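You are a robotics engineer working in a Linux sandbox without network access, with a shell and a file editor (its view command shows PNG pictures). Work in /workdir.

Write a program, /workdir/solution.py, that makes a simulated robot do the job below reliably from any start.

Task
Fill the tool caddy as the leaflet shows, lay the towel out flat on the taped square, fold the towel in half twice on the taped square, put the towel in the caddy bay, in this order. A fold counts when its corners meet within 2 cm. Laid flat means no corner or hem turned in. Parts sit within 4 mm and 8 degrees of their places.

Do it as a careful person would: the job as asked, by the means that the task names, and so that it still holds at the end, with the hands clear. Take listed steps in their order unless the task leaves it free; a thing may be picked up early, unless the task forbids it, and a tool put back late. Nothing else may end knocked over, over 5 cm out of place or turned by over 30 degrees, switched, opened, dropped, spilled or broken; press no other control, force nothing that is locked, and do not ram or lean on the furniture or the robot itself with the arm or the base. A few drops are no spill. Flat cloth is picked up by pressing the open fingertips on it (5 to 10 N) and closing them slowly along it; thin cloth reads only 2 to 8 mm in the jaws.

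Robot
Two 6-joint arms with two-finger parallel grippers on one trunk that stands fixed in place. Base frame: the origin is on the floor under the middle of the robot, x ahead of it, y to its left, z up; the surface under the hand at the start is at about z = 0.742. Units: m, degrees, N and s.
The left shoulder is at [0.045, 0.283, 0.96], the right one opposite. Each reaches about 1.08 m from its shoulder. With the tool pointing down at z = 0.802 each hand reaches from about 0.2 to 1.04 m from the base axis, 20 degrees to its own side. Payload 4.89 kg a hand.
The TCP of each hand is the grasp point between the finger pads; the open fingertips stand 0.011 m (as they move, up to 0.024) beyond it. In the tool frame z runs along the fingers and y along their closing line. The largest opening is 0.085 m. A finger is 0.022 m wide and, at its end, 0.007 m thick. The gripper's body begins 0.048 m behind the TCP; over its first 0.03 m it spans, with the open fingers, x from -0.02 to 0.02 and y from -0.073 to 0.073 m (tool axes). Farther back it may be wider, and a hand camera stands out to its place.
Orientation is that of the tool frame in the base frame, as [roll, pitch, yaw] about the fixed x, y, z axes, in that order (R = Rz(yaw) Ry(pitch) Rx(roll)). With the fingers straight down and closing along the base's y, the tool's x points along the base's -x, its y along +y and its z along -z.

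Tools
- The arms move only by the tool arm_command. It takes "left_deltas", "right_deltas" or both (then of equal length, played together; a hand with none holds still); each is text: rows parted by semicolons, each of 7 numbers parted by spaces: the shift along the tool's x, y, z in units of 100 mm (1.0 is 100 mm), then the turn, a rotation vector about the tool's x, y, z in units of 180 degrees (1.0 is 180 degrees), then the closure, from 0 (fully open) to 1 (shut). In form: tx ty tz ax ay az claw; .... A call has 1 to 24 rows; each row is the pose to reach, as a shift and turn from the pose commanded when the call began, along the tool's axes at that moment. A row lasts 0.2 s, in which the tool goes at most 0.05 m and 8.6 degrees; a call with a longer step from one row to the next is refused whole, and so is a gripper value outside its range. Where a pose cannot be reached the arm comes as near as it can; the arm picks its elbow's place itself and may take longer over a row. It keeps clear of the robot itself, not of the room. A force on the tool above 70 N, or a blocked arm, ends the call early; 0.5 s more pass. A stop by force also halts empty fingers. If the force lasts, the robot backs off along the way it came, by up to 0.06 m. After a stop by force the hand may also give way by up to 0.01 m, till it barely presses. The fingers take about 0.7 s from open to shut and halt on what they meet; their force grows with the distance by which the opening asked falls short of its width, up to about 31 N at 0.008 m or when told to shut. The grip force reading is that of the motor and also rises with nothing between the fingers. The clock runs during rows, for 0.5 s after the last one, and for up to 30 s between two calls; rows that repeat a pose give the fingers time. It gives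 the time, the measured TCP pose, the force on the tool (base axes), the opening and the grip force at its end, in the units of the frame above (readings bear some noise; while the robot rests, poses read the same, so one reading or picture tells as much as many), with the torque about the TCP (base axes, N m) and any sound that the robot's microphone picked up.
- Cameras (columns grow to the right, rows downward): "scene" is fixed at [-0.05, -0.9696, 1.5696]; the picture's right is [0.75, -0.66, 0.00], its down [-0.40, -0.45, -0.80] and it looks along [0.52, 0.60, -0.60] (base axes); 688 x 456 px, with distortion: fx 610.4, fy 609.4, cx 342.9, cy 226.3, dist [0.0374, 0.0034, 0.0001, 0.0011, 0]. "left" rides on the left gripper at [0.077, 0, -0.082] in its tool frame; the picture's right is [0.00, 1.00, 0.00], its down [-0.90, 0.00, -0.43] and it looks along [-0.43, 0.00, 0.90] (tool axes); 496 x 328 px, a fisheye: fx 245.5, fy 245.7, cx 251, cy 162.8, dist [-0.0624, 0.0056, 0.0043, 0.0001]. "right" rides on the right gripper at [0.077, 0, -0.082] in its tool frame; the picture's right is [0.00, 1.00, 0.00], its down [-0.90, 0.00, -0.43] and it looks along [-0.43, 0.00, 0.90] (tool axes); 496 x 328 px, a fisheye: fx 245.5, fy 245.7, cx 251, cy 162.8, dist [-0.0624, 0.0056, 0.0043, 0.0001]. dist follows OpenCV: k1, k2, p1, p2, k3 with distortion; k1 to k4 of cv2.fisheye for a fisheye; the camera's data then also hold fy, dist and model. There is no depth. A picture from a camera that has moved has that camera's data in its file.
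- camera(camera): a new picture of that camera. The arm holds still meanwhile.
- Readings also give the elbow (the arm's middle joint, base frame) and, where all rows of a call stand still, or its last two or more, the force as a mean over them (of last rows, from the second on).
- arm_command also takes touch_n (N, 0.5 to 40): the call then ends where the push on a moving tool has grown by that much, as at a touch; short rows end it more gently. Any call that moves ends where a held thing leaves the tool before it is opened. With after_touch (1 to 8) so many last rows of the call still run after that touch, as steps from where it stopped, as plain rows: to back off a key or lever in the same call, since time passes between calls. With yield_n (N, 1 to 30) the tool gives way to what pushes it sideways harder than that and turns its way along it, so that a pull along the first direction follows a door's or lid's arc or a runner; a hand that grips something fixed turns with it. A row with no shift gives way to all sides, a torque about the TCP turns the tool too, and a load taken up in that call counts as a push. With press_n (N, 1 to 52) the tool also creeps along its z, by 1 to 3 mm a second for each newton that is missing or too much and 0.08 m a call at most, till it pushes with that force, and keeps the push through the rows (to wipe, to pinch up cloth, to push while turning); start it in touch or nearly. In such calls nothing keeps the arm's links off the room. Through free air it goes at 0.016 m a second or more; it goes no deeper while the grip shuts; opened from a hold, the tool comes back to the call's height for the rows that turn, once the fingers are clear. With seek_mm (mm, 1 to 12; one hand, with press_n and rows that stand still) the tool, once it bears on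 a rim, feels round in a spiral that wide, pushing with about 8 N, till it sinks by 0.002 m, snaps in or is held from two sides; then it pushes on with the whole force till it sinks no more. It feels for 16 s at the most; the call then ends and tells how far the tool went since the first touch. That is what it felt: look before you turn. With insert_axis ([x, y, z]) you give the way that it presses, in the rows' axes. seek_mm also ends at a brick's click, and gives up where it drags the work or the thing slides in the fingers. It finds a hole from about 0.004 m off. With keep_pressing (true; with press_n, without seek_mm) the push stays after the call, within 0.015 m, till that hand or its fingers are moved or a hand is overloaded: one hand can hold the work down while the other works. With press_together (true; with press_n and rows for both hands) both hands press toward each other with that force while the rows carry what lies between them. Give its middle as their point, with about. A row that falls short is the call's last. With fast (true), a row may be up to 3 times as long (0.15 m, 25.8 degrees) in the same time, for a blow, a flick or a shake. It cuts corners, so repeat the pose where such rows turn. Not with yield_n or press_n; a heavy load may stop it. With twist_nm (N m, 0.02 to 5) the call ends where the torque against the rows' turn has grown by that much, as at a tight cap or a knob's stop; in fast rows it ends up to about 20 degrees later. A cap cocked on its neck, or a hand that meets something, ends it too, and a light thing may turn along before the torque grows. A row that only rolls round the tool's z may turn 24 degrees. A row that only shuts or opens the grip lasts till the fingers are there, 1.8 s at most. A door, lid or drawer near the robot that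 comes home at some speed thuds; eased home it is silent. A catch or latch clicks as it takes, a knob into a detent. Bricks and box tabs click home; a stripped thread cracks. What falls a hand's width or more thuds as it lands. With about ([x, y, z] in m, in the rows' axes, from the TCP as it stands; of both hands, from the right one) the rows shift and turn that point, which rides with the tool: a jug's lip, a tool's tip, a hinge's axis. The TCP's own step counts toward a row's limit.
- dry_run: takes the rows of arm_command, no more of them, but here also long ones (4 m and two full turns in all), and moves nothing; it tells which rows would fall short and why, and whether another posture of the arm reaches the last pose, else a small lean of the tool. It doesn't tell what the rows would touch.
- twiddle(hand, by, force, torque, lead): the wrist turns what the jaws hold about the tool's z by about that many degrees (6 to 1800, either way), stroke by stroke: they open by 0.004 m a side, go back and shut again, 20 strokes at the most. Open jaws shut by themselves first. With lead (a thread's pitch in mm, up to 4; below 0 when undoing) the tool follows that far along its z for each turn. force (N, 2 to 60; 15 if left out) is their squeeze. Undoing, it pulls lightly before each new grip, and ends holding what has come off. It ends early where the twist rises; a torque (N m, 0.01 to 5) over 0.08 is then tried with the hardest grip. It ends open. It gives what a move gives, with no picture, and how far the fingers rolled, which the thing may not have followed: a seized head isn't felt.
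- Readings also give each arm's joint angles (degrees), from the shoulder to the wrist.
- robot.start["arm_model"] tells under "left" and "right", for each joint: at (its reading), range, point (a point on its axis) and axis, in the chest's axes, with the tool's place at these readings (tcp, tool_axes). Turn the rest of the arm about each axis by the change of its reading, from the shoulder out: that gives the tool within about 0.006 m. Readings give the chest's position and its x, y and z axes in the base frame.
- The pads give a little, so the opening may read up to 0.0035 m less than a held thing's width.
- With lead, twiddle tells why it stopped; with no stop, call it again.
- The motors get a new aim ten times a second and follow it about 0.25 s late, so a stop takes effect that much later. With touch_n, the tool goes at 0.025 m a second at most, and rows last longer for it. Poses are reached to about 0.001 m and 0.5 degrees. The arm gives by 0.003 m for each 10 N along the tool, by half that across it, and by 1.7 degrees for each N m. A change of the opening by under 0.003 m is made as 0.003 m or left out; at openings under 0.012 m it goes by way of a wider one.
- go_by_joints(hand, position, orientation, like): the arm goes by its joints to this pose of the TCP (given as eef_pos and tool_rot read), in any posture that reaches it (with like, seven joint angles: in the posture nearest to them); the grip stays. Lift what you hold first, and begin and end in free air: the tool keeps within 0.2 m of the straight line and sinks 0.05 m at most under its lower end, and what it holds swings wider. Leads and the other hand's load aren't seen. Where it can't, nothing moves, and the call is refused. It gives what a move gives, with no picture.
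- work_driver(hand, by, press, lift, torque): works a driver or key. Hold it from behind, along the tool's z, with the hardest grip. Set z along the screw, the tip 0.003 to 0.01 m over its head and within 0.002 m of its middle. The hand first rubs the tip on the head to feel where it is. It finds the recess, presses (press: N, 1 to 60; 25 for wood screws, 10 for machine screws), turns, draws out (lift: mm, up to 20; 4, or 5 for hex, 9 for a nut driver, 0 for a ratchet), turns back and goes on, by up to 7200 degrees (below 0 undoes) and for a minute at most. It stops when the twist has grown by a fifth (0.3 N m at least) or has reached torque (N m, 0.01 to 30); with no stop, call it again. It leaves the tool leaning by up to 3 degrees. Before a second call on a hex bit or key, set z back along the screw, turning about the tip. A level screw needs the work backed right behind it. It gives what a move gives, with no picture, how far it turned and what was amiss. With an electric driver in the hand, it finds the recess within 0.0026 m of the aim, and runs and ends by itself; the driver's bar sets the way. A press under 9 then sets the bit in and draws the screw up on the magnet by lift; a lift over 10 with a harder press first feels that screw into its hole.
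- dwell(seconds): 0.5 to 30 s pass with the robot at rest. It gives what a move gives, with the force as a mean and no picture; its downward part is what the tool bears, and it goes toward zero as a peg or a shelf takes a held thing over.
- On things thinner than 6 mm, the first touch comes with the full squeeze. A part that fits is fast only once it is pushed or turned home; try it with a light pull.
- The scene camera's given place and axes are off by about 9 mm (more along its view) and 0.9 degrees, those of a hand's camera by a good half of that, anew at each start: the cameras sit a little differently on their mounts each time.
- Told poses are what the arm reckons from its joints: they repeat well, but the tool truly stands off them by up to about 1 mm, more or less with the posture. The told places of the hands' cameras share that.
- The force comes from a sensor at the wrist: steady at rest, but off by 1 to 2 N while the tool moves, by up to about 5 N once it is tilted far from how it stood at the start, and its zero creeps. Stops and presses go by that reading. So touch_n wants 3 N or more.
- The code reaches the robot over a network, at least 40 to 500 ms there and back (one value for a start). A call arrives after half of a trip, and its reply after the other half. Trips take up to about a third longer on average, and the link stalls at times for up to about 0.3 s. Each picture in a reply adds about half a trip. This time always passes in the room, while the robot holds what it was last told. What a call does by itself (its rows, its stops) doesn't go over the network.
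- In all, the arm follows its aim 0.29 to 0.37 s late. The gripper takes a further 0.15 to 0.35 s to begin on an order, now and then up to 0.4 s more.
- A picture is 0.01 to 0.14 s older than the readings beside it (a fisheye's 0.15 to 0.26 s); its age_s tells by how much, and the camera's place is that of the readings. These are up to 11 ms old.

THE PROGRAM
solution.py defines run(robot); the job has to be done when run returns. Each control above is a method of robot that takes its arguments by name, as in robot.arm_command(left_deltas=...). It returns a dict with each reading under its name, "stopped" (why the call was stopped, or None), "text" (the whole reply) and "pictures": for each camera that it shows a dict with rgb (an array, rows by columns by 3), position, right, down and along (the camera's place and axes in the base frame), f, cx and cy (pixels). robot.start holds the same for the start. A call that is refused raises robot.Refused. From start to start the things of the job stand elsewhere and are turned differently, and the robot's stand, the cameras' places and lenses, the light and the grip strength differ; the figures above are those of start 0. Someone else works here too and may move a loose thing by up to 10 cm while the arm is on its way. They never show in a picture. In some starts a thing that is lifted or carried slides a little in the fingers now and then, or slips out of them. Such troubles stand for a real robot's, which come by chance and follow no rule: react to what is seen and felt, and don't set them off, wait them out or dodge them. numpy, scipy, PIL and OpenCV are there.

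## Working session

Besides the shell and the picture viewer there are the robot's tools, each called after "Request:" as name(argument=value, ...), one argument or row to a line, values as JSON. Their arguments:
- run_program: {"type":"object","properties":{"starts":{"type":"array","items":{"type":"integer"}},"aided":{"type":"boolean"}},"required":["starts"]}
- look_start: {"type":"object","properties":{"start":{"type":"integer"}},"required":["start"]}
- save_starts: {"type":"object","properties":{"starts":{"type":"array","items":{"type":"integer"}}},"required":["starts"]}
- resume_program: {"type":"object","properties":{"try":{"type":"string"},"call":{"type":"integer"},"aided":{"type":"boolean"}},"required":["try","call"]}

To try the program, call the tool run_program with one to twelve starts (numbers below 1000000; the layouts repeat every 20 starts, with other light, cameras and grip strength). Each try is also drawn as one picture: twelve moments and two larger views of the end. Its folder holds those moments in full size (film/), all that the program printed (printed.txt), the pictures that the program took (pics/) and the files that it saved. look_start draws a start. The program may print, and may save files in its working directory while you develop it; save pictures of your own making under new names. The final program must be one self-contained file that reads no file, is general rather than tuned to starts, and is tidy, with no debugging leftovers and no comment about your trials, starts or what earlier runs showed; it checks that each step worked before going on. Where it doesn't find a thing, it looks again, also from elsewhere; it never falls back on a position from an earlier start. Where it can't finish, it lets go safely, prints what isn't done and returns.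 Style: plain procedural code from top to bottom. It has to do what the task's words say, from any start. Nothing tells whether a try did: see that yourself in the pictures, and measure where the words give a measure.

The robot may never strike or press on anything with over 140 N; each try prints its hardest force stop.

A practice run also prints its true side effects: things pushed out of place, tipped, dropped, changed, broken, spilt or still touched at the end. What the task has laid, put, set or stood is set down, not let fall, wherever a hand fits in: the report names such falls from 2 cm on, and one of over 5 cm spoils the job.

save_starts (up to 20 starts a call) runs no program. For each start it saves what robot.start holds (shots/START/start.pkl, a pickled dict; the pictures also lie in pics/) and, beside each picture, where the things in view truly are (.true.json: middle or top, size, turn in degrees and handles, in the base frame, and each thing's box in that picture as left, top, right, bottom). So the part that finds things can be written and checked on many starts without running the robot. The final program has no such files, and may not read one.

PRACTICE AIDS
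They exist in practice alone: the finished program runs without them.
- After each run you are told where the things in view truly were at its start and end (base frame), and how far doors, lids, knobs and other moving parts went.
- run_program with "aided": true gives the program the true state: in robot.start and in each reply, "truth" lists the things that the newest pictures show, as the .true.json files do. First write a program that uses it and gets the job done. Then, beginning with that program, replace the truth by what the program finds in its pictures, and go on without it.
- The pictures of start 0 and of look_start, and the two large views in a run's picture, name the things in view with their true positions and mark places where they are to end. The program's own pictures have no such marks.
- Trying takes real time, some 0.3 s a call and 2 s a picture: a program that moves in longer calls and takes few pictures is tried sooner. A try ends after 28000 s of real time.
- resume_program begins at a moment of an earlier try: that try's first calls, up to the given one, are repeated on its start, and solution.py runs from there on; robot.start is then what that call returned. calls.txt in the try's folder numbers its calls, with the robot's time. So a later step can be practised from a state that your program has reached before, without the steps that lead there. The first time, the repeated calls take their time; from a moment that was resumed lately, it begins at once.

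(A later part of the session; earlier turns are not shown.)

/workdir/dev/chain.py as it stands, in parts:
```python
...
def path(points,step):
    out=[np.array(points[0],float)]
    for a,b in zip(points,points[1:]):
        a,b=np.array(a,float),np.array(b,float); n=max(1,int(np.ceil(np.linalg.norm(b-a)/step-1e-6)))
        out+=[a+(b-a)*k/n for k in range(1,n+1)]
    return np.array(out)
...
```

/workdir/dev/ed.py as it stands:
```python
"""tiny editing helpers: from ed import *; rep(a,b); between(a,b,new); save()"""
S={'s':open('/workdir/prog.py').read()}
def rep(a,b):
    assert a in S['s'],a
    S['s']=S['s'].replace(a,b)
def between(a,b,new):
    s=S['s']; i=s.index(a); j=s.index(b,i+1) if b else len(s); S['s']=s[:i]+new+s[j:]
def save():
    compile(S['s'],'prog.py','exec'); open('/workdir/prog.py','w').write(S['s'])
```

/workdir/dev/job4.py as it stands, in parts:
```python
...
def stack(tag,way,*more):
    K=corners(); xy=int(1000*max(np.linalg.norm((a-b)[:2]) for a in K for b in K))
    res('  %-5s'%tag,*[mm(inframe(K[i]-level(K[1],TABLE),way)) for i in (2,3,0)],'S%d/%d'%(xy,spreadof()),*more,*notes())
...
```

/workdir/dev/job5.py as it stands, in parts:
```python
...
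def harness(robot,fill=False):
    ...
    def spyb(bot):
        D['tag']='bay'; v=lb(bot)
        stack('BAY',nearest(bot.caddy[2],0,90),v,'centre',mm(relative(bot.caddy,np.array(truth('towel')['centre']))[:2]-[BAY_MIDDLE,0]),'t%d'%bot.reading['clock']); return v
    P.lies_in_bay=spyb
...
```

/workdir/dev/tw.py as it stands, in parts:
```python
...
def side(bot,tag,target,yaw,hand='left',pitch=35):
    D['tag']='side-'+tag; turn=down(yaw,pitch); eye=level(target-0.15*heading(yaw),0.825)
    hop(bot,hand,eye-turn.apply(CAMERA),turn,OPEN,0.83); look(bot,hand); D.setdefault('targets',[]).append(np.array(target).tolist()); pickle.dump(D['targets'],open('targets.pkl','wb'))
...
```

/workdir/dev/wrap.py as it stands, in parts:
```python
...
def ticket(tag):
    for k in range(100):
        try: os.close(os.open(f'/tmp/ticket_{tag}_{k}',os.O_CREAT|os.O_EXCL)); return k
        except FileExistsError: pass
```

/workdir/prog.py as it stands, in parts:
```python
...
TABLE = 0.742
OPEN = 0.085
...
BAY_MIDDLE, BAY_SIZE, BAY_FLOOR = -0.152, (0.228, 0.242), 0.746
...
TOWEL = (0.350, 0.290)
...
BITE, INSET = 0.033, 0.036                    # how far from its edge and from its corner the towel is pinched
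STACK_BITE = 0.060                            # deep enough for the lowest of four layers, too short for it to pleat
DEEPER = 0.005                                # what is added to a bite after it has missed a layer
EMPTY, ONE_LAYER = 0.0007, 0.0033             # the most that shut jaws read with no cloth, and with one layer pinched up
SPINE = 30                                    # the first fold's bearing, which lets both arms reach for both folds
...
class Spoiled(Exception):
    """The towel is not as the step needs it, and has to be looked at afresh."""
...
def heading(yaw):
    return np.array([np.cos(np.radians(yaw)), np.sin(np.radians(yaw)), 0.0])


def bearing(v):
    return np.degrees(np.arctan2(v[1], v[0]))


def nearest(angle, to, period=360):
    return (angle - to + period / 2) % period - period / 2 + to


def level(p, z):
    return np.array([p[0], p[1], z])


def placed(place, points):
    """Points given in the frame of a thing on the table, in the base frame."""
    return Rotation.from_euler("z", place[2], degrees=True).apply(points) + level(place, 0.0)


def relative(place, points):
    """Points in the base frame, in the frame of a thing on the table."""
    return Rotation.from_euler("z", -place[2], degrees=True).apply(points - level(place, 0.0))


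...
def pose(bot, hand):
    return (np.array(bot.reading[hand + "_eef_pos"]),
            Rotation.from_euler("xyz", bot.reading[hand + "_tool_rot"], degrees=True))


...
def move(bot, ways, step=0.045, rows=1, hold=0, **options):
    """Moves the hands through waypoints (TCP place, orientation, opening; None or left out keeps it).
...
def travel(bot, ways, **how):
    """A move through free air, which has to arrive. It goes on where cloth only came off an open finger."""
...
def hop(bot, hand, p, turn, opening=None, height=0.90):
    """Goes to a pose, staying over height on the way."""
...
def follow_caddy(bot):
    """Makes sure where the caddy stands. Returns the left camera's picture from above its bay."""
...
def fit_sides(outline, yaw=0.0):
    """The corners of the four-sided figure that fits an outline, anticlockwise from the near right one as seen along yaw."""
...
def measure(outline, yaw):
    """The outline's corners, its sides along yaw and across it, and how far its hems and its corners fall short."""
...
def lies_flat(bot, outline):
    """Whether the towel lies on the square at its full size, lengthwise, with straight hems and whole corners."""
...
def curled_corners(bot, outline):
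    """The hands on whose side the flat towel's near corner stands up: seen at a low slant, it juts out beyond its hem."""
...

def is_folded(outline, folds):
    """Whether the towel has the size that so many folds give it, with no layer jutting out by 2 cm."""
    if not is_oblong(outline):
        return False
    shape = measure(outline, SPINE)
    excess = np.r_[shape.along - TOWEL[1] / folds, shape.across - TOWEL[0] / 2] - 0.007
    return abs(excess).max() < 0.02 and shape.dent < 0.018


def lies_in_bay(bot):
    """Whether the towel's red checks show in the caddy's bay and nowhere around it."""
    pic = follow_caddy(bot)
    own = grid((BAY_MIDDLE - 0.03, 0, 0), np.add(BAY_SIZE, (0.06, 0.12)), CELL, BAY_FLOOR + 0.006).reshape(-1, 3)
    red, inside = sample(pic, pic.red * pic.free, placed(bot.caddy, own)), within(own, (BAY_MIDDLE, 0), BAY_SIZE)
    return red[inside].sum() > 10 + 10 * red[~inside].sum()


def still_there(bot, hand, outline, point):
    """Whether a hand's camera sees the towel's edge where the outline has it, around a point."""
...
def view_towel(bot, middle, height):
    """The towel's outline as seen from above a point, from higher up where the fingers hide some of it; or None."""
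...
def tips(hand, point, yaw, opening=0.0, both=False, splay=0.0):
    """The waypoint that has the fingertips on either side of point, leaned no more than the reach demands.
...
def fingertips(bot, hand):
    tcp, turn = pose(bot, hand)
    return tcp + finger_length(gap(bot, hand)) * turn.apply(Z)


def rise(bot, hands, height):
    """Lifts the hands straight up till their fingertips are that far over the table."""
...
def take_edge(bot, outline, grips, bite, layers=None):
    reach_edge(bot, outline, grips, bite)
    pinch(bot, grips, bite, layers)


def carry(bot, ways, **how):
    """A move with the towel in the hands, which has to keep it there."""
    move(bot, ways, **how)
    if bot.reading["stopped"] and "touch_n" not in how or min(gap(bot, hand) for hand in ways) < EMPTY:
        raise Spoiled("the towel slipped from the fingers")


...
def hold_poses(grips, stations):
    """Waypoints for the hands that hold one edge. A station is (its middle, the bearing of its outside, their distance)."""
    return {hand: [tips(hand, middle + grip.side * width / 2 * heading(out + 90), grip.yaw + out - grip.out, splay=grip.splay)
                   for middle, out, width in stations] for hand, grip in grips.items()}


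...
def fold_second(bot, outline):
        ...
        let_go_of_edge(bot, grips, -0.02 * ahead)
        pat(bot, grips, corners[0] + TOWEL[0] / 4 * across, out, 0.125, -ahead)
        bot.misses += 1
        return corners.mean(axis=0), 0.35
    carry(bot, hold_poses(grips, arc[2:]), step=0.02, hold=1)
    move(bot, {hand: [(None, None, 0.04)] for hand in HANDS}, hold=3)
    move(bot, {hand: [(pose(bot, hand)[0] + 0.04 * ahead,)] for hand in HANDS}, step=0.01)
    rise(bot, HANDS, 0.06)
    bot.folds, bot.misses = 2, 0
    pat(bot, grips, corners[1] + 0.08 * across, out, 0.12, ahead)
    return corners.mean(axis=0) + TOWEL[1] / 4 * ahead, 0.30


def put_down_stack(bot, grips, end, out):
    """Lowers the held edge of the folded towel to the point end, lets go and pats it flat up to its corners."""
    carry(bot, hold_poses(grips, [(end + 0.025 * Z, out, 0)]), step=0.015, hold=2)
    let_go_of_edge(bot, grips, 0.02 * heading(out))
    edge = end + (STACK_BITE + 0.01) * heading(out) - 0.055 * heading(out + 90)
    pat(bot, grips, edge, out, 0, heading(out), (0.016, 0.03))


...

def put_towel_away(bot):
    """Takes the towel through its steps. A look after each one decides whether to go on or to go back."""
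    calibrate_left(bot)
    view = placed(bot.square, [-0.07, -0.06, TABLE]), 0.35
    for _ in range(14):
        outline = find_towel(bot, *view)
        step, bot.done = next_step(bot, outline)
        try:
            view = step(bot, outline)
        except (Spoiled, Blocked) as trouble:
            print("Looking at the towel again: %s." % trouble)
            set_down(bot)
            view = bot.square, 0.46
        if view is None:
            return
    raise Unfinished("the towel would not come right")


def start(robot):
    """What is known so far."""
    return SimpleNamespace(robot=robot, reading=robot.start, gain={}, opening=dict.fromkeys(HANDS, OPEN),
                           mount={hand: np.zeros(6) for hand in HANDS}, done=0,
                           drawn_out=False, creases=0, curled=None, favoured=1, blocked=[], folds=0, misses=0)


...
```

```bash
cd /workdir/dev; cat > e2.py <<'EOF'
from ed import *
rep('''STACK_BITE = 0.060                            # deep enough for the lowest of four layers, too short for it to pleat
''','''NIP = 0.018                                   # the bite on a folded edge: a deeper one draws the top layer forward
''')
between('def put_down_stack(','def put_towel_away(','''def bay_entrance(bot):
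    """The middle of the bay's rim that faces the square, as a place that looks into the bay, and the bay's length behind it."""
    bay, sides = placed(bot.caddy, [BAY_MIDDLE, 0, 0]), ((0, BAY_SIZE[0]), (90, BAY_SIZE[1]), (-90, BAY_SIZE[1]))
    turn, length = max(sides, key=lambda side: heading(bot.caddy[2] + side[0]) @ (bay - level(bot.square, 0)))
    inward = nearest(bot.caddy[2] + turn, -90)
    return level(bay - length / 2 * heading(inward), inward), length


def slide(bot, start, goal, yaws):
    """Presses the left hand's open fingertips on the folded towel at start and slides it to goal, turning from yaw to yaw."""
    travel(bot, {"left": [tips("left", start + z * Z, yaws[0], OPEN, True) for z in (0.08, 0.035, 0.014, 0.008)]}, hold=2)
    move(bot, {"left": [()]}, rows=5, press_n=5)
    sunk = tips("left", start, yaws[0], OPEN, True)[0][2] - pose(bot, "left")[0][2]
    move(bot, {"left": [tips("left", goal - sunk * Z, yaws[1], OPEN, True)]}, step=0.011, hold=2, press_n=5)
    rise(bot, ["left"], 0.06)


def line_up(bot, outline, spot, spine):
    """Slides the folded towel to a spot and turns it so that its hems face the bearing spine."""
    corners = fit_sides(outline, bot.spine)
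    middle, yaw = corners.mean(axis=0), nearest(bearing(corners[3] - corners[0]) - 90, spine)
    hop(bot, "left", *tips("left", middle + 0.10 * Z, yaw, OPEN, True))
    if not still_there(bot, "left", outline, (corners[0] + corners[3]) / 2):
        raise Spoiled("the towel is not where it was seen")
    slide(bot, middle, spot, (yaw, spine))
    bot.spine = spine
    return spot, 0.28


def draw_over_rim(bot, outline, entrance, length):
    """Nips the folded edge that faces the rim and draws the towel into the bay, so low that its layers lie on each other."""
    corners, inward = fit_sides(outline, bot.spine), entrance[2]
    grips = {"left": SimpleNamespace(point=(corners[0] + corners[3]) / 2, out=inward, yaw=inward + 90, side=0, splay=0)}
    bite, bot.misses = NIP + DEEPER * min(bot.misses, 2), bot.misses + 1
    take_edge(bot, outline, grips, bite, 4)
    nipped, end = relative(entrance, fingertips(bot, "left"))[0], length / 2 + TOWEL[1] / 4 - NIP
    way = (nipped, 0.02), (nipped + 0.005, 0.055), (0.02, 0.055), (0.08, 0.04), (0.125, 0.03), (end, 0.02)
    stations = [(placed(entrance, (ahead, 0, TABLE + height)), inward, 0) for ahead, height in way]
    try:
        carry(bot, hold_poses(grips, stations), step=0.02, hold=2)
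    except Spoiled as trouble:
        print("Looking where the towel lies: %s." % trouble)
    move(bot, {"left": [(pose(bot, "left")[0] + 0.01 * Z, None, 0.035)]}, hold=3)
    rise(bot, grips, 0.13)


def stow(bot, outline):
    """Lines the folded towel up in front of the bay, or else draws it in. Left across the rim, it is slid on or back."""
    follow_caddy(bot)
    (entrance, length), corners = bay_entrance(bot), fit_sides(outline, bot.spine)
    own, ready = relative(entrance, corners), -0.055 - TOWEL[1] / 4
    spot, outward = placed(entrance, (ready, 0, TABLE)), entrance[2] + 180
    if np.linalg.norm(corners.mean(axis=0) - spot) > 0.012 or abs(own[3, 0] - own[0, 0]) > 0.018 or own[0, 0] < own[1, 0]:
        return line_up(bot, outline, spot, outward)
    draw_over_rim(bot, outline, entrance, length)
    for _ in range(3):
        if lies_in_bay(bot):
            return None
        entrance, length = bay_entrance(bot)
        outside = view_towel(bot, placed(entrance, (-0.06, 0, 0)), 0.30)
        tail = -0.01 if outside is None else relative(entrance, outside)[:, 0].min()
        if tail < -0.17:
            break
        if tail > -0.07:
            ends, floor = (tail + 0.105, length / 2 + TOWEL[1] / 4 - 0.025), BAY_FLOOR
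        else:
            ends, floor = (tail + 0.03, ready - TOWEL[1] / 4 + 0.03), TABLE
        slide(bot, *(placed(entrance, (ahead, 0, floor)) for ahead in ends), [entrance[2]] * 2)
    return spot, 0.28


def next_step(bot, outline):
    """The step that the towel is ready for."""
    if bot.folds == 2 and is_folded(outline, 2, bot.spine):
        return stow, 4
    if bot.folds >= 1 and is_folded(outline, 1, SPINE):
        return fold_second, 3
    if not lies_flat(bot, outline):
        bot.curled = None
        return spread, 1
    if bot.curled is None:
        bot.curled = curled_corners(bot, outline)
    return (uncurl, 1) if bot.curled else (fold_first, 2)


''')
rep('def is_folded(outline, folds):','def is_folded(outline, folds, spine):')
rep('shape = measure(outline, SPINE)','shape = measure(outline, spine)')
rep('bot.folds, bot.misses = 2, 0','bot.folds, bot.misses, bot.spine = 2, 0, SPINE')
rep('folds=0, misses=0)','folds=0, misses=0,\n                           spine=SPINE)')
rep('for _ in range(14):\n        outline = find_towel','for _ in range(17):\n        outline = find_towel')
save()
EOF
python e2.py; cd ..; python - <<'EOF'
import sys; sys.path.insert(0,'.')
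from prog import *
for cad,sq in (((0.686,-0.231,-3),(0.65,0.16,0)),((0.484,-0.178,-71),(0.5,0.26,0)),((0.52,-0.21,268),(0.55,0.26,0))):
    b=SimpleNamespace(caddy=np.array(cad),square=np.array(sq)); print(bay_entrance(b))
EOF
sed -n '/^def lies_in_bay/,/^def still/p' prog.py; sed -n '/^def grid/,/^def within/p' prog.py; grep -n "is_folded" dev/job*.py | cut -c1-60
```

```text
(array([  0.54054096,  -0.10221076, -93.        ]), 0.242)
(array([  0.39739887,   0.07350794, -71.        ]), 0.228)
(array([ 5.29283266e-01,  5.58379600e-02, -9.20000000e+01]), 0.228)
def lies_in_bay(bot):
    """Whether the towel's red checks show in the caddy's bay and nowhere around it."""
    pic = follow_caddy(bot)
    own = grid((BAY_MIDDLE - 0.03, 0, 0), np.add(BAY_SIZE, (0.06, 0.12)), CELL, BAY_FLOOR + 0.006).reshape(-1, 3)
    red, inside = sample(pic, pic.red * pic.free, placed(bot.caddy, own)), within(own, (BAY_MIDDLE, 0), BAY_SIZE)
    return red[inside].sum() > 10 + 10 * red[~inside].sum()


def still_there(bot, hand, outline, point):
def grid(place, size, cell, z):
    """Points on a level rectangle about a place; the first index runs along its x."""
    xs, ys = (cell * np.arange(-int(s / 2 / cell), int(s / 2 / cell) + 1) for s in size)
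    x, y = np.meshgrid(xs, ys, indexing="ij")
    return level(place, z) + x[..., None] * heading(place[2]) + y[..., None] * heading(place[2] + 90)


def within(points, middle, size):
dev/job6.py:105:    bot.folds=1; D['tag']='once'; o=find_tow
dev/job6.py:107:    D['tag']='twice'; o=find_towel(bot,corne
dev/job6.py:139:    D['tag']='once'; o=find_towel(bot,*view)
dev/job6.py:140:    if more and P.is_folded(o,1):
dev/job6.py:142:        print('TWICE',i,*[mm(inframe(k-level
```

```bash
cd /workdir/dev; cat > e2.py <<'EOF'
from ed import *
rep(' or own[0, 0] < own[1, 0]:',':')
rep('''    """Nips the folded edge that faces the rim and draws the towel into the bay, so low that its layers lie on each other."""
''','''    """Nips the folded edge that faces the rim and draws the towel into the bay, so low that its layers lie on each other.

    Returns whether the hand has kept it all the way.
    """
''')
rep('''    rise(bot, grips, 0.13)
''','''    rise(bot, grips, 0.13)
    return relative(entrance, fingertips(bot, "left"))[0] > end - 0.025
''')
rep('''    draw_over_rim(bot, outline, entrance, length)
    for _ in range(3):
        if lies_in_bay(bot):
            return None
        entrance, length = bay_entrance(bot)
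        outside = view_towel''','''    arrived = draw_over_rim(bot, outline, entrance, length)
    for _ in range(3):
        if arrived and lies_in_bay(bot):
            return None
        (entrance, length), arrived = bay_entrance(bot), True
        outside = view_towel''')
save()
EOF
python e2.py; cd ..; cat >> dev/job8.py <<'EOF'
def harness2(robot,fill=False,drop=None):
    lu=P.line_up
    def spyl(bot,o,spot,spine):
        K=corners(); q=fit_sides(o,bot.spine); u=heading(bot.spine)
        if 'far' in D: res('  FAR',mm([(q[i]-D['far'][i])@u for i in range(4)])); D.pop('far')
        D['tag']='hover'; v=lu(bot,o,spot,spine); D['way']=spine; return v
    P.line_up=spyl
    fs=P.fold_second
    def fold_second(bot,o):
        q=fit_sides(o,SPINE); D['far']=np.array([(q[0]+q[1])/2,q[1],q[2],(q[3]+q[2])/2]); return fs(bot,o)
    P.fold_second=fold_second
    if drop is not None:
        dr=P.draw_over_rim; ca=P.carry
        def spyd(bot,o,e,l):
            if D.get('dropped'): return dr(bot,o,e,l)
            D['dropped']=True
            def cut(bot,ways,**how):
                w=[p for p in ways['left'] if relative(e,p[0])[0]<drop]; nx=ways['left'][len(w)]; a,b=relative(e,w[-1][0])[0],relative(e,nx[0])[0]
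                w.append((w[-1][0]+(nx[0]-w[-1][0])*(drop-a)/(b-a),nx[1],0.0)); ca(bot,{'left':w},**how); raise Spoiled('test drop')
            P.carry=cut
            try: return dr(bot,o,e,l)
            finally: P.carry=ca
        P.draw_over_rim=spyd
    harness(robot,fill)
EOF
python - <<'EOF'
s=open('/workdir/dev/job5.py').read()
s=s.replace("stack('BAY',nearest(bot.caddy[2],0,90),v","stack('BAY',D.get('way',90),v")
open('/workdir/dev/job5.py','w').write(s)
EOF
cat > solution.py <<'EOF'
import sys; sys.path.insert(0,'/workdir/dev')
from job8 import *
def run(robot):
    k=ticket('aj'); res(k)
    harness2(robot,False,{9:0.03,10:0.085,11:0.135}.get(k))
EOF
head -3 runs/079_start540/res.txt; cat runs/079_start540/solution.py
```

```text
parts [-2,2] [-1,2] [0,2] [0,1] [0,2] t160
lay z[1,1,1,2] open 0.98 top 12 a1.011 hem32 g[24,29] curl ->fold_first
  ONCE  [2,0,1] [3,7,-1] top 12 len [180,175] at [-24,-40] ->fold_second g[35,29]
import sys; sys.path.insert(0,'/workdir/dev')
from job5 import *
def run(robot): harness(robot,fill=True)
```

Request:
run_program(
  starts=[642,643,644,647,653,657,652,640,648,650,655,659],
  aided=true,
)

```text
start 642: the program ran to its end; ended at 312 s after 165 calls; force stops 0; side effects: none; picture: runs/088_start642/film.png
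truly, at the start (base frame, m): tool caddy middle [0.447, -0.068, 0.756], turned -161.0 degrees; agate mortar middle [0.327, -0.325, 0.761], turned -90.0 degrees; brass sieve middle [0.4, -0.325, 0.76], turned -90.0 degrees; agate pestle middle [0.458, -0.325, 0.783], turned -90.0 degrees; powder brush middle [0.509, -0.325, 0.797], turned -90.0 degrees; micro spatula middle [0.56, -0.325, 0.802], turned -90.0 degrees; towel middle [0.4, 0.183, 0.759], its own corners [[0.331, 0.112, 0.743], [0.33, 0.197, 0.762], [0.423, 0.341, 0.743], [0.489, 0.111, 0.764]], 33% lying open; taped square top [0.5, 0.26, 0.742], turned -90.0 degrees; caddy bay top [0.435, -0.034, 0.746], turned -161.0 degrees; grinding kit leaflet middle [0.755, -0.2, 0.875], turned -98.0 degrees; white drying tray middle [0.44, -0.325, 0.754], turned -90.0 degrees
truly, at the end (base frame, m): tool caddy middle [0.447, -0.068, 0.756], turned -161.0 degrees; agate mortar middle [0.327, -0.325, 0.761], turned -90.0 degrees; brass sieve middle [0.4, -0.325, 0.76], turned -90.0 degrees; agate pestle middle [0.458, -0.325, 0.783], turned -90.0 degrees; powder brush middle [0.509, -0.325, 0.797], turned -90.0 degrees; micro spatula middle [0.56, -0.325, 0.802], turned -90.0 degrees; towel middle [0.43, -0.048, 0.75], its own corners [[0.491, 0.035, 0.759], [0.476, 0.06, 0.747], [0.473, 0.055, 0.75], [0.464, 0.049, 0.763]], 28% lying open; taped square top [0.5, 0.26, 0.742], turned -90.0 degrees; caddy bay top [0.435, -0.034, 0.746], turned -161.0 degrees; white drying tray middle [0.44, -0.325, 0.754], turned -90.0 degrees; grinding kit leaflet middle [0.755, -0.2, 0.875], turned -98.0 degrees

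start 643: the program ran to its end; ended at 670 s after 302 calls; force stops 0; side effects: none; picture: runs/088_start643/film.png
truly, at the start (base frame, m): tool caddy middle [0.522, -0.098, 0.756], turned 178.0 degrees; agate mortar middle [0.377, -0.325, 0.761], turned -90.0 degrees; brass sieve middle [0.45, -0.325, 0.76], turned -90.0 degrees; agate pestle middle [0.508, -0.325, 0.783], turned -90.0 degrees; powder brush middle [0.559, -0.325, 0.797], turned -90.0 degrees; micro spatula middle [0.61, -0.325, 0.802], turned -90.0 degrees; towel middle [0.438, 0.155, 0.758], its own corners [[0.396, 0.101, 0.743], [0.373, 0.196, 0.757], [0.438, 0.306, 0.743], [0.537, 0.076, 0.743]], 32% lying open; taped square top [0.55, 0.26, 0.742], turned -90.0 degrees; caddy bay top [0.524, -0.062, 0.746], turned 178.0 degrees; grinding kit leaflet middle [0.825, -0.132, 0.875], turned -96.0 degrees; white drying tray middle [0.49, -0.325, 0.754], turned -90.0 degrees
truly, at the end (base frame, m): tool caddy middle [0.522, -0.098, 0.756], turned 178.0 degrees; brass sieve middle [0.45, -0.325, 0.76], turned -90.0 degrees; agate pestle middle [0.508, -0.325, 0.783], turned -90.0 degrees; powder brush middle [0.559, -0.325, 0.797], turned -90.0 degrees; micro spatula middle [0.61, -0.325, 0.802], turned -90.0 degrees; towel middle [0.661, 0.313, 0.752], its own corners [[0.477, 0.226, 0.744], [0.713, 0.132, 0.743], [0.746, 0.449, 0.746], [0.689, 0.493, 0.771]], 57% lying open; taped square top [0.55, 0.26, 0.742], turned -90.0 degrees

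start 644: the program ran to its end; ended at 257 s after 134 calls; force stops 0; side effects: none; picture: runs/088_start644/film.png
truly, at the start (base frame, m): tool caddy middle [0.491, -0.206, 0.756], turned -103.0 degrees; agate mortar middle [0.377, -0.425, 0.761], turned -90.0 degrees; brass sieve middle [0.45, -0.425, 0.76], turned -90.0 degrees; agate pestle middle [0.508, -0.425, 0.783], turned -90.0 degrees; powder brush middle [0.559, -0.425, 0.797], turned -90.0 degrees; micro spatula middle [0.61, -0.425, 0.802], turned -90.0 degrees; towel middle [0.442, 0.036, 0.759], its own corners [[0.397, -0.03, 0.743], [0.421, 0.098, 0.753], [0.436, 0.19, 0.743], [0.553, -0.023, 0.743]], 32% lying open; taped square top [0.55, 0.16, 0.742], turned -90.0 degrees; caddy bay top [0.455, -0.198, 0.746], turned -103.0 degrees; grinding kit leaflet middle [0.807, -0.232, 0.875], turned -91.0 degrees; white drying tray middle [0.49, -0.425, 0.754], turned -90.0 degrees
truly, at the end (base frame, m): tool caddy middle [0.491, -0.206, 0.756], turned -103.0 degrees; agate mortar middle [0.377, -0.425, 0.761], turned -90.0 degrees; brass sieve middle [0.45, -0.425, 0.76], turned -90.0 degrees; agate pestle middle [0.508, -0.425, 0.783], turned -90.0 degrees; powder brush middle [0.559, -0.425, 0.797], turned -90.0 degrees; micro spatula middle [0.61, -0.425, 0.802], turned -90.0 degrees; towel middle [0.453, -0.163, 0.75], its own corners [[0.541, -0.12, 0.759], [0.539, -0.093, 0.76], [0.535, -0.092, 0.761], [0.529, -0.091, 0.767]], 27% lying open; taped square top [0.55, 0.16, 0.742], turned -90.0 degrees; caddy bay top [0.455, -0.198, 0.746], turned -103.0 degrees; white drying tray middle [0.49, -0.425, 0.754], turned -90.0 degrees; grinding kit leaflet middle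 [0.807, -0.232, 0.875], turned -91.0 degrees

start 647: the program ran to its end; ended at 291 s after 172 calls; force stops 0; side effects: none; picture: runs/088_start647/film.png
truly, at the start (base frame, m): tool caddy middle [0.609, -0.26, 0.756], turned -100.0 degrees; agate mortar middle [0.486, -0.478, 0.761], turned -88.0 degrees; brass sieve middle [0.559, -0.475, 0.76], turned -88.0 degrees; agate pestle middle [0.617, -0.473, 0.783], turned -88.0 degrees; powder brush middle [0.668, -0.471, 0.797], turned -88.0 degrees; micro spatula middle [0.719, -0.469, 0.802], turned -88.0 degrees; towel middle [0.59, 0.035, 0.759], its own corners [[0.546, -0.03, 0.743], [0.525, 0.073, 0.756], [0.586, 0.193, 0.744], [0.682, -0.026, 0.743]], 32% lying open; taped square top [0.65, 0.11, 0.742], turned -90.0 degrees; caddy bay top [0.573, -0.253, 0.746], turned -100.0 degrees; white drying tray middle [0.599, -0.474, 0.754], turned -88.0 degrees; grinding kit leaflet middle [0.918, -0.371, 0.875], turned -95.0 degrees
truly, at the end (base frame, m): tool caddy middle [0.609, -0.26, 0.756], turned -100.0 degrees; agate mortar middle [0.486, -0.478, 0.761], turned -88.0 degrees; brass sieve middle [0.559, -0.475, 0.76], turned -88.0 degrees; agate pestle middle [0.617, -0.473, 0.783], turned -88.0 degrees; powder brush middle [0.668, -0.471, 0.797], turned -88.0 degrees; micro spatula middle [0.719, -0.469, 0.802], turned -88.0 degrees; towel middle [0.571, -0.235, 0.75], its own corners [[0.664, -0.199, 0.757], [0.656, -0.163, 0.747], [0.66, -0.162, 0.748], [0.655, -0.162, 0.76]], 28% lying open; taped square top [0.65, 0.11, 0.742], turned -90.0 degrees; caddy bay top [0.573, -0.253, 0.746], turned -100.0 degrees; white drying tray middle [0.599, -0.474, 0.754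], turned -88.0 degrees; grinding kit leaflet middle [0.918, -0.371, 0.875], turned -95.0 degrees

start 653: the program ran to its end; ended at 257 s after 132 calls; force stops 0; side effects: none; picture: runs/088_start653/film.png
truly, at the start (base frame, m): tool caddy middle [0.474, -0.273, 0.756], turned -83.0 degrees; agate mortar middle [0.377, -0.475, 0.761], turned -90.0 degrees; brass sieve middle [0.45, -0.475, 0.76], turned -90.0 degrees; agate pestle middle [0.508, -0.475, 0.783], turned -90.0 degrees; powder brush middle [0.559, -0.475, 0.797], turned -90.0 degrees; micro spatula middle [0.61, -0.475, 0.802], turned -90.0 degrees; towel middle [0.453, 0.022, 0.758], its own corners [[0.393, -0.031, 0.743], [0.412, 0.093, 0.767], [0.476, 0.177, 0.743], [0.557, -0.067, 0.743]], 34% lying open; taped square top [0.55, 0.11, 0.742], turned -90.0 degrees; caddy bay top [0.438, -0.277, 0.746], turned -83.0 degrees; grinding kit leaflet middle [0.802, -0.348, 0.875], turned -94.0 degrees; white drying tray middle [0.49, -0.475, 0.754], turned -90.0 degrees
truly, at the end (base frame, m): tool caddy middle [0.474, -0.273, 0.756], turned -83.0 degrees; agate mortar middle [0.377, -0.475, 0.761], turned -90.0 degrees; brass sieve middle [0.45, -0.475, 0.76], turned -90.0 degrees; agate pestle middle [0.508, -0.475, 0.783], turned -90.0 degrees; powder brush middle [0.559, -0.475, 0.797], turned -90.0 degrees; micro spatula middle [0.61, -0.475, 0.802], turned -90.0 degrees; towel middle [0.43, -0.26, 0.75], its own corners [[0.508, -0.198, 0.756], [0.502, -0.17, 0.747], [0.503, -0.172, 0.748], [0.488, -0.171, 0.759]], 27% lying open; taped square top [0.55, 0.11, 0.742], turned -90.0 degrees; caddy bay top [0.438, -0.277, 0.746], turned -83.0 degrees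; white drying tray middle [0.49, -0.475, 0.754], turned -90.0 degrees; grinding kit leaflet middle [0.802, -0.348, 0.875], turned -94.0 degrees

start 657: the program ran to its end; ended at 294 s after 134 calls; force stops 0; side effects: none; picture: runs/088_start657/film.png
truly, at the start (base frame, m): tool caddy middle [0.656, -0.13, 0.756], turned -86.0 degrees; agate mortar middle [0.527, -0.325, 0.761], turned -90.0 degrees; brass sieve middle [0.6, -0.325, 0.76], turned -90.0 degrees; agate pestle middle [0.658, -0.325, 0.783], turned -90.0 degrees; powder brush middle [0.709, -0.325, 0.797], turned -90.0 degrees; micro spatula middle [0.76, -0.325, 0.802], turned -90.0 degrees; towel middle [0.584, 0.196, 0.758], its own corners [[0.53, 0.137, 0.743], [0.538, 0.246, 0.762], [0.601, 0.358, 0.743], [0.66, 0.127, 0.743]], 32% lying open; taped square top [0.7, 0.26, 0.742], turned -90.0 degrees; caddy bay top [0.62, -0.132, 0.746], turned -86.0 degrees; white drying tray middle [0.64, -0.325, 0.754], turned -90.0 degrees
truly, at the end (base frame, m): tool caddy middle [0.656, -0.13, 0.756], turned -86.0 degrees; agate mortar middle [0.527, -0.325, 0.761], turned -90.0 degrees; brass sieve middle [0.6, -0.325, 0.76], turned -90.0 degrees; agate pestle middle [0.658, -0.325, 0.783], turned -90.0 degrees; powder brush middle [0.709, -0.325, 0.797], turned -90.0 degrees; micro spatula middle [0.76, -0.325, 0.802], turned -90.0 degrees; towel middle [0.613, -0.118, 0.75], its own corners [[0.694, -0.06, 0.749], [0.686, -0.03, 0.747], [0.668, -0.038, 0.749], [0.663, -0.044, 0.767]], 27% lying open; taped square top [0.7, 0.26, 0.742], turned -90.0 degrees; caddy bay top [0.62, -0.132, 0.746], turned -86.0 degrees; white drying tray middle [0.64, -0.325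, 0.754], turned -90.0 degrees; grinding kit leaflet middle [0.998, -0.183, 0.875], turned -104.0 degrees

start 652: the program ran to its end; ended at 352 s after 176 calls; force stops 0; side effects: none; picture: runs/088_start652/film.png
truly, at the start (base frame, m): tool caddy middle [0.461, -0.128, 0.756], turned -94.0 degrees; agate mortar middle [0.338, -0.327, 0.761], turned -89.0 degrees; brass sieve middle [0.411, -0.326, 0.76], turned -89.0 degrees; agate pestle middle [0.469, -0.325, 0.783], turned -89.0 degrees; powder brush middle [0.52, -0.324, 0.797], turned -89.0 degrees; micro spatula middle [0.571, -0.323, 0.802], turned -89.0 degrees; towel middle [0.404, 0.161, 0.759], its own corners [[0.346, 0.117, 0.743], [0.35, 0.208, 0.75], [0.454, 0.306, 0.744], [0.504, 0.074, 0.743]], 33% lying open; taped square top [0.5, 0.26, 0.742], turned -90.0 degrees; caddy bay top [0.424, -0.126, 0.746], turned -94.0 degrees; grinding kit leaflet middle [0.765, -0.224, 0.875], turned -93.0 degrees; white drying tray middle [0.451, -0.325, 0.754], turned -89.0 degrees
truly, at the end (base frame, m): tool caddy middle [0.461, -0.128, 0.756], turned -94.0 degrees; agate mortar middle [0.338, -0.327, 0.761], turned -89.0 degrees; brass sieve middle [0.411, -0.326, 0.76], turned -89.0 degrees; agate pestle middle [0.469, -0.325, 0.783], turned -89.0 degrees; powder brush middle [0.52, -0.324, 0.797], turned -89.0 degrees; micro spatula middle [0.571, -0.323, 0.802], turned -89.0 degrees; towel middle [0.415, -0.12, 0.75], its own corners [[0.488, -0.055, 0.759], [0.495, -0.036, 0.747], [0.497, -0.036, 0.749], [0.48, -0.037, 0.757]], 27% lying open; taped square top [0.5, 0.26, 0.742], turned -90.0 degrees; caddy bay top [0.424, -0.126, 0.746], turned -94.0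 degrees; white drying tray middle [0.451, -0.325, 0.754], turned -89.0 degrees; grinding kit leaflet middle [0.765, -0.224, 0.875], turned -93.0 degrees

start 640: the program ran to its end; ended at 291 s after 154 calls; force stops 0; side effects: none; picture: runs/088_start640/film.png
truly, at the start (base frame, m): tool caddy middle [0.571, -0.225, 0.756], turned -93.0 degrees; agate mortar middle [0.483, -0.423, 0.761], turned -94.0 degrees; brass sieve middle [0.556, -0.428, 0.76], turned -94.0 degrees; agate pestle middle [0.614, -0.432, 0.783], turned -94.0 degrees; powder brush middle [0.664, -0.436, 0.797], turned -94.0 degrees; micro spatula middle [0.715, -0.439, 0.802], turned -94.0 degrees; towel middle [0.616, 0.096, 0.76], its own corners [[0.59, 0.02, 0.743], [0.549, 0.112, 0.743], [0.603, 0.226, 0.743], [0.725, 0.074, 0.743]], 30% lying open; taped square top [0.65, 0.16, 0.742], turned -90.0 degrees; caddy bay top [0.534, -0.223, 0.746], turned -93.0 degrees; grinding kit leaflet middle [0.891, -0.361, 0.875], turned -95.0 degrees; white drying tray middle [0.596, -0.431, 0.754], turned -94.0 degrees
truly, at the end (base frame, m): tool caddy middle [0.571, -0.225, 0.756], turned -93.0 degrees; agate mortar middle [0.483, -0.423, 0.761], turned -94.0 degrees; brass sieve middle [0.556, -0.428, 0.76], turned -94.0 degrees; agate pestle middle [0.614, -0.432, 0.783], turned -94.0 degrees; powder brush middle [0.664, -0.436, 0.797], turned -94.0 degrees; micro spatula middle [0.715, -0.439, 0.802], turned -94.0 degrees; towel middle [0.535, -0.205, 0.75], its own corners [[0.622, -0.158, 0.756], [0.621, -0.126, 0.747], [0.62, -0.128, 0.749], [0.609, -0.126, 0.76]], 27% lying open; taped square top [0.65, 0.16, 0.742], turned -90.0 degrees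; caddy bay top [0.534, -0.223, 0.746], turned -93.0 degrees; white drying tray middle [0.596, -0.431, 0.754], turned -94.0 degrees; grinding kit leaflet middle [0.891, -0.361, 0.875], turned -95.0 degrees

start 648: the program ran to its end; ended at 231 s after 132 calls; force stops 0; side effects: none; picture: runs/088_start648/film.png
truly, at the start (base frame, m): tool caddy middle [0.516, -0.174, 0.756], turned -87.0 degrees; agate mortar middle [0.438, -0.381, 0.761], turned -89.0 degrees; brass sieve middle [0.511, -0.379, 0.76], turned -89.0 degrees; agate pestle middle [0.569, -0.378, 0.783], turned -89.0 degrees; powder brush middle [0.62, -0.377, 0.797], turned -89.0 degrees; micro spatula middle [0.671, -0.376, 0.802], turned -89.0 degrees; towel middle [0.495, 0.176, 0.76], its own corners [[0.464, 0.114, 0.743], [0.463, 0.233, 0.757], [0.476, 0.326, 0.743], [0.606, 0.122, 0.744]], 31% lying open; taped square top [0.6, 0.21, 0.742], turned -90.0 degrees; caddy bay top [0.479, -0.176, 0.746], turned -87.0 degrees; grinding kit leaflet middle [0.862, -0.204, 0.875], turned -97.0 degrees; white drying tray middle [0.551, -0.379, 0.754], turned -89.0 degrees
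truly, at the end (base frame, m): tool caddy middle [0.516, -0.174, 0.756], turned -87.0 degrees; agate mortar middle [0.438, -0.381, 0.761], turned -89.0 degrees; brass sieve middle [0.511, -0.379, 0.76], turned -89.0 degrees; agate pestle middle [0.569, -0.378, 0.783], turned -89.0 degrees; powder brush middle [0.62, -0.377, 0.797], turned -89.0 degrees; micro spatula middle [0.671, -0.376, 0.802], turned -89.0 degrees; towel middle [0.479, -0.159, 0.75], its own corners [[0.564, -0.104, 0.755], [0.556, -0.074, 0.747], [0.555, -0.075, 0.749], [0.547, -0.074, 0.759]], 28% lying open; taped square top [0.6, 0.21, 0.742], turned -90.0 degrees; caddy bay top [0.479, -0.176, 0.746], turned -87.0 degrees; white drying tray middle [0.551, -0.379, 0.754], turned -89.0 degrees; grinding kit leaflet middle [0.862, -0.204, 0.875], turned -97.0 degrees

start 650: the program ran to its end; ended at 246 s after 149 calls; force stops 0; side effects: none; picture: runs/088_start650/film.png
truly, at the start (base frame, m): tool caddy middle [0.629, -0.278, 0.756], turned -94.0 degrees; agate mortar middle [0.527, -0.475, 0.761], turned -90.0 degrees; brass sieve middle [0.6, -0.475, 0.76], turned -90.0 degrees; agate pestle middle [0.658, -0.475, 0.783], turned -90.0 degrees; powder brush middle [0.709, -0.475, 0.797], turned -90.0 degrees; micro spatula middle [0.76, -0.475, 0.802], turned -90.0 degrees; towel middle [0.677, 0.07, 0.758], its own corners [[0.62, 0.022, 0.743], [0.6, 0.106, 0.754], [0.714, 0.229, 0.743], [0.776, -0.017, 0.743]], 36% lying open; taped square top [0.7, 0.11, 0.742], turned -90.0 degrees; caddy bay top [0.593, -0.275, 0.746], turned -94.0 degrees; white drying tray middle [0.64, -0.475, 0.754], turned -90.0 degrees
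truly, at the end (base frame, m): tool caddy middle [0.629, -0.278, 0.756], turned -94.0 degrees; agate mortar middle [0.527, -0.475, 0.761], turned -90.0 degrees; brass sieve middle [0.6, -0.475, 0.76], turned -90.0 degrees; agate pestle middle [0.658, -0.475, 0.783], turned -90.0 degrees; powder brush middle [0.709, -0.475, 0.797], turned -90.0 degrees; micro spatula middle [0.76, -0.475, 0.802], turned -90.0 degrees; towel middle [0.589, -0.261, 0.75], its own corners [[0.667, -0.213, 0.758], [0.668, -0.181, 0.747], [0.677, -0.183, 0.747], [0.662, -0.181, 0.759]], 27% lying open; taped square top [0.7, 0.11, 0.742], turned -90.0 degrees; caddy bay top [0.593, -0.275, 0.746], turned -94.0 degrees; white drying tray middle [0.64, -0.475, 0.754], turned -90.0 degrees; grinding kit leaflet middle [0.972, -0.339, 0.875], turned -87.0 degrees

start 655: the program ran to its end; ended at 265 s after 148 calls; force stops 0; side effects: none; picture: runs/088_start655/film.png
truly, at the start (base frame, m): tool caddy middle [0.485, -0.073, 0.756], turned -90.0 degrees; agate mortar middle [0.38, -0.28, 0.761], turned -85.0 degrees; brass sieve middle [0.452, -0.273, 0.76], turned -85.0 degrees; agate pestle middle [0.51, -0.268, 0.783], turned -85.0 degrees; powder brush middle [0.561, -0.263, 0.797], turned -85.0 degrees; micro spatula middle [0.612, -0.259, 0.802], turned -85.0 degrees; towel middle [0.524, 0.289, 0.759], its own corners [[0.472, 0.219, 0.743], [0.515, 0.357, 0.744], [0.541, 0.442, 0.743], [0.606, 0.214, 0.743]], 30% lying open; taped square top [0.55, 0.31, 0.742], turned -90.0 degrees; caddy bay top [0.448, -0.073, 0.746], turned -90.0 degrees; grinding kit leaflet middle [0.797, -0.072, 0.875], turned -83.0 degrees; white drying tray middle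 [0.492, -0.269, 0.754], turned -85.0 degrees
truly, at the end (base frame, m): tool caddy middle [0.485, -0.073, 0.756], turned -90.0 degrees; agate mortar middle [0.38, -0.28, 0.761], turned -85.0 degrees; brass sieve middle [0.452, -0.273, 0.76], turned -85.0 degrees; agate pestle middle [0.51, -0.268, 0.783], turned -85.0 degrees; powder brush middle [0.561, -0.263, 0.797], turned -85.0 degrees; micro spatula middle [0.612, -0.259, 0.802], turned -85.0 degrees; towel middle [0.434, -0.053, 0.75], its own corners [[0.505, 0.015, 0.757], [0.496, 0.046, 0.747], [0.495, 0.045, 0.749], [0.484, 0.042, 0.758]], 28% lying open; taped square top [0.55, 0.31, 0.742], turned -90.0 degrees; caddy bay top [0.448, -0.073, 0.746], turned -90.0 degrees; white drying tray middle [0.492, -0.269, 0.754], turned -85.0 degrees; grinding kit leaflet middle [0.805, -0.071, 0.875], turned -85.0 degrees

start 659: the program ran to its end; ended at 233 s after 134 calls; force stops 0; side effects: none; picture: runs/088_start659/film.png
truly, at the start (base frame, m): tool caddy middle [0.563, -0.135, 0.756], turned -90.0 degrees; agate mortar middle [0.477, -0.325, 0.761], turned -90.0 degrees; brass sieve middle [0.55, -0.325, 0.76], turned -90.0 degrees; agate pestle middle [0.608, -0.325, 0.783], turned -90.0 degrees; powder brush middle [0.659, -0.325, 0.797], turned -90.0 degrees; micro spatula middle [0.71, -0.325, 0.802], turned -90.0 degrees; towel middle [0.624, 0.205, 0.759], its own corners [[0.56, 0.149, 0.743], [0.554, 0.249, 0.76], [0.66, 0.366, 0.743], [0.717, 0.119, 0.743]], 35% lying open; taped square top [0.65, 0.26, 0.742], turned -90.0 degrees; caddy bay top [0.527, -0.135, 0.746], turned -90.0 degrees; white drying tray middle [0.59, -0.325, 0.754], turned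 -90.0 degrees; grinding kit leaflet middle [0.923, -0.193, 0.875], turned -70.0 degrees
truly, at the end (base frame, m): tool caddy middle [0.563, -0.135, 0.756], turned -90.0 degrees; agate mortar middle [0.477, -0.325, 0.761], turned -90.0 degrees; brass sieve middle [0.55, -0.325, 0.76], turned -90.0 degrees; agate pestle middle [0.608, -0.325, 0.783], turned -90.0 degrees; powder brush middle [0.659, -0.325, 0.797], turned -90.0 degrees; micro spatula middle [0.71, -0.325, 0.802], turned -90.0 degrees; towel middle [0.524, -0.114, 0.75], its own corners [[0.604, -0.061, 0.762], [0.594, -0.026, 0.747], [0.596, -0.027, 0.748], [0.597, -0.029, 0.759]], 28% lying open; taped square top [0.65, 0.26, 0.742], turned -90.0 degrees; caddy bay top [0.527, -0.135, 0.746], turned -90.0 degrees; white drying tray middle [0.59, -0.325, 0.754], turned -90.0 degrees; grinding kit leaflet middle [0.923, -0.193, 0.875], turned -70.0 degrees
```

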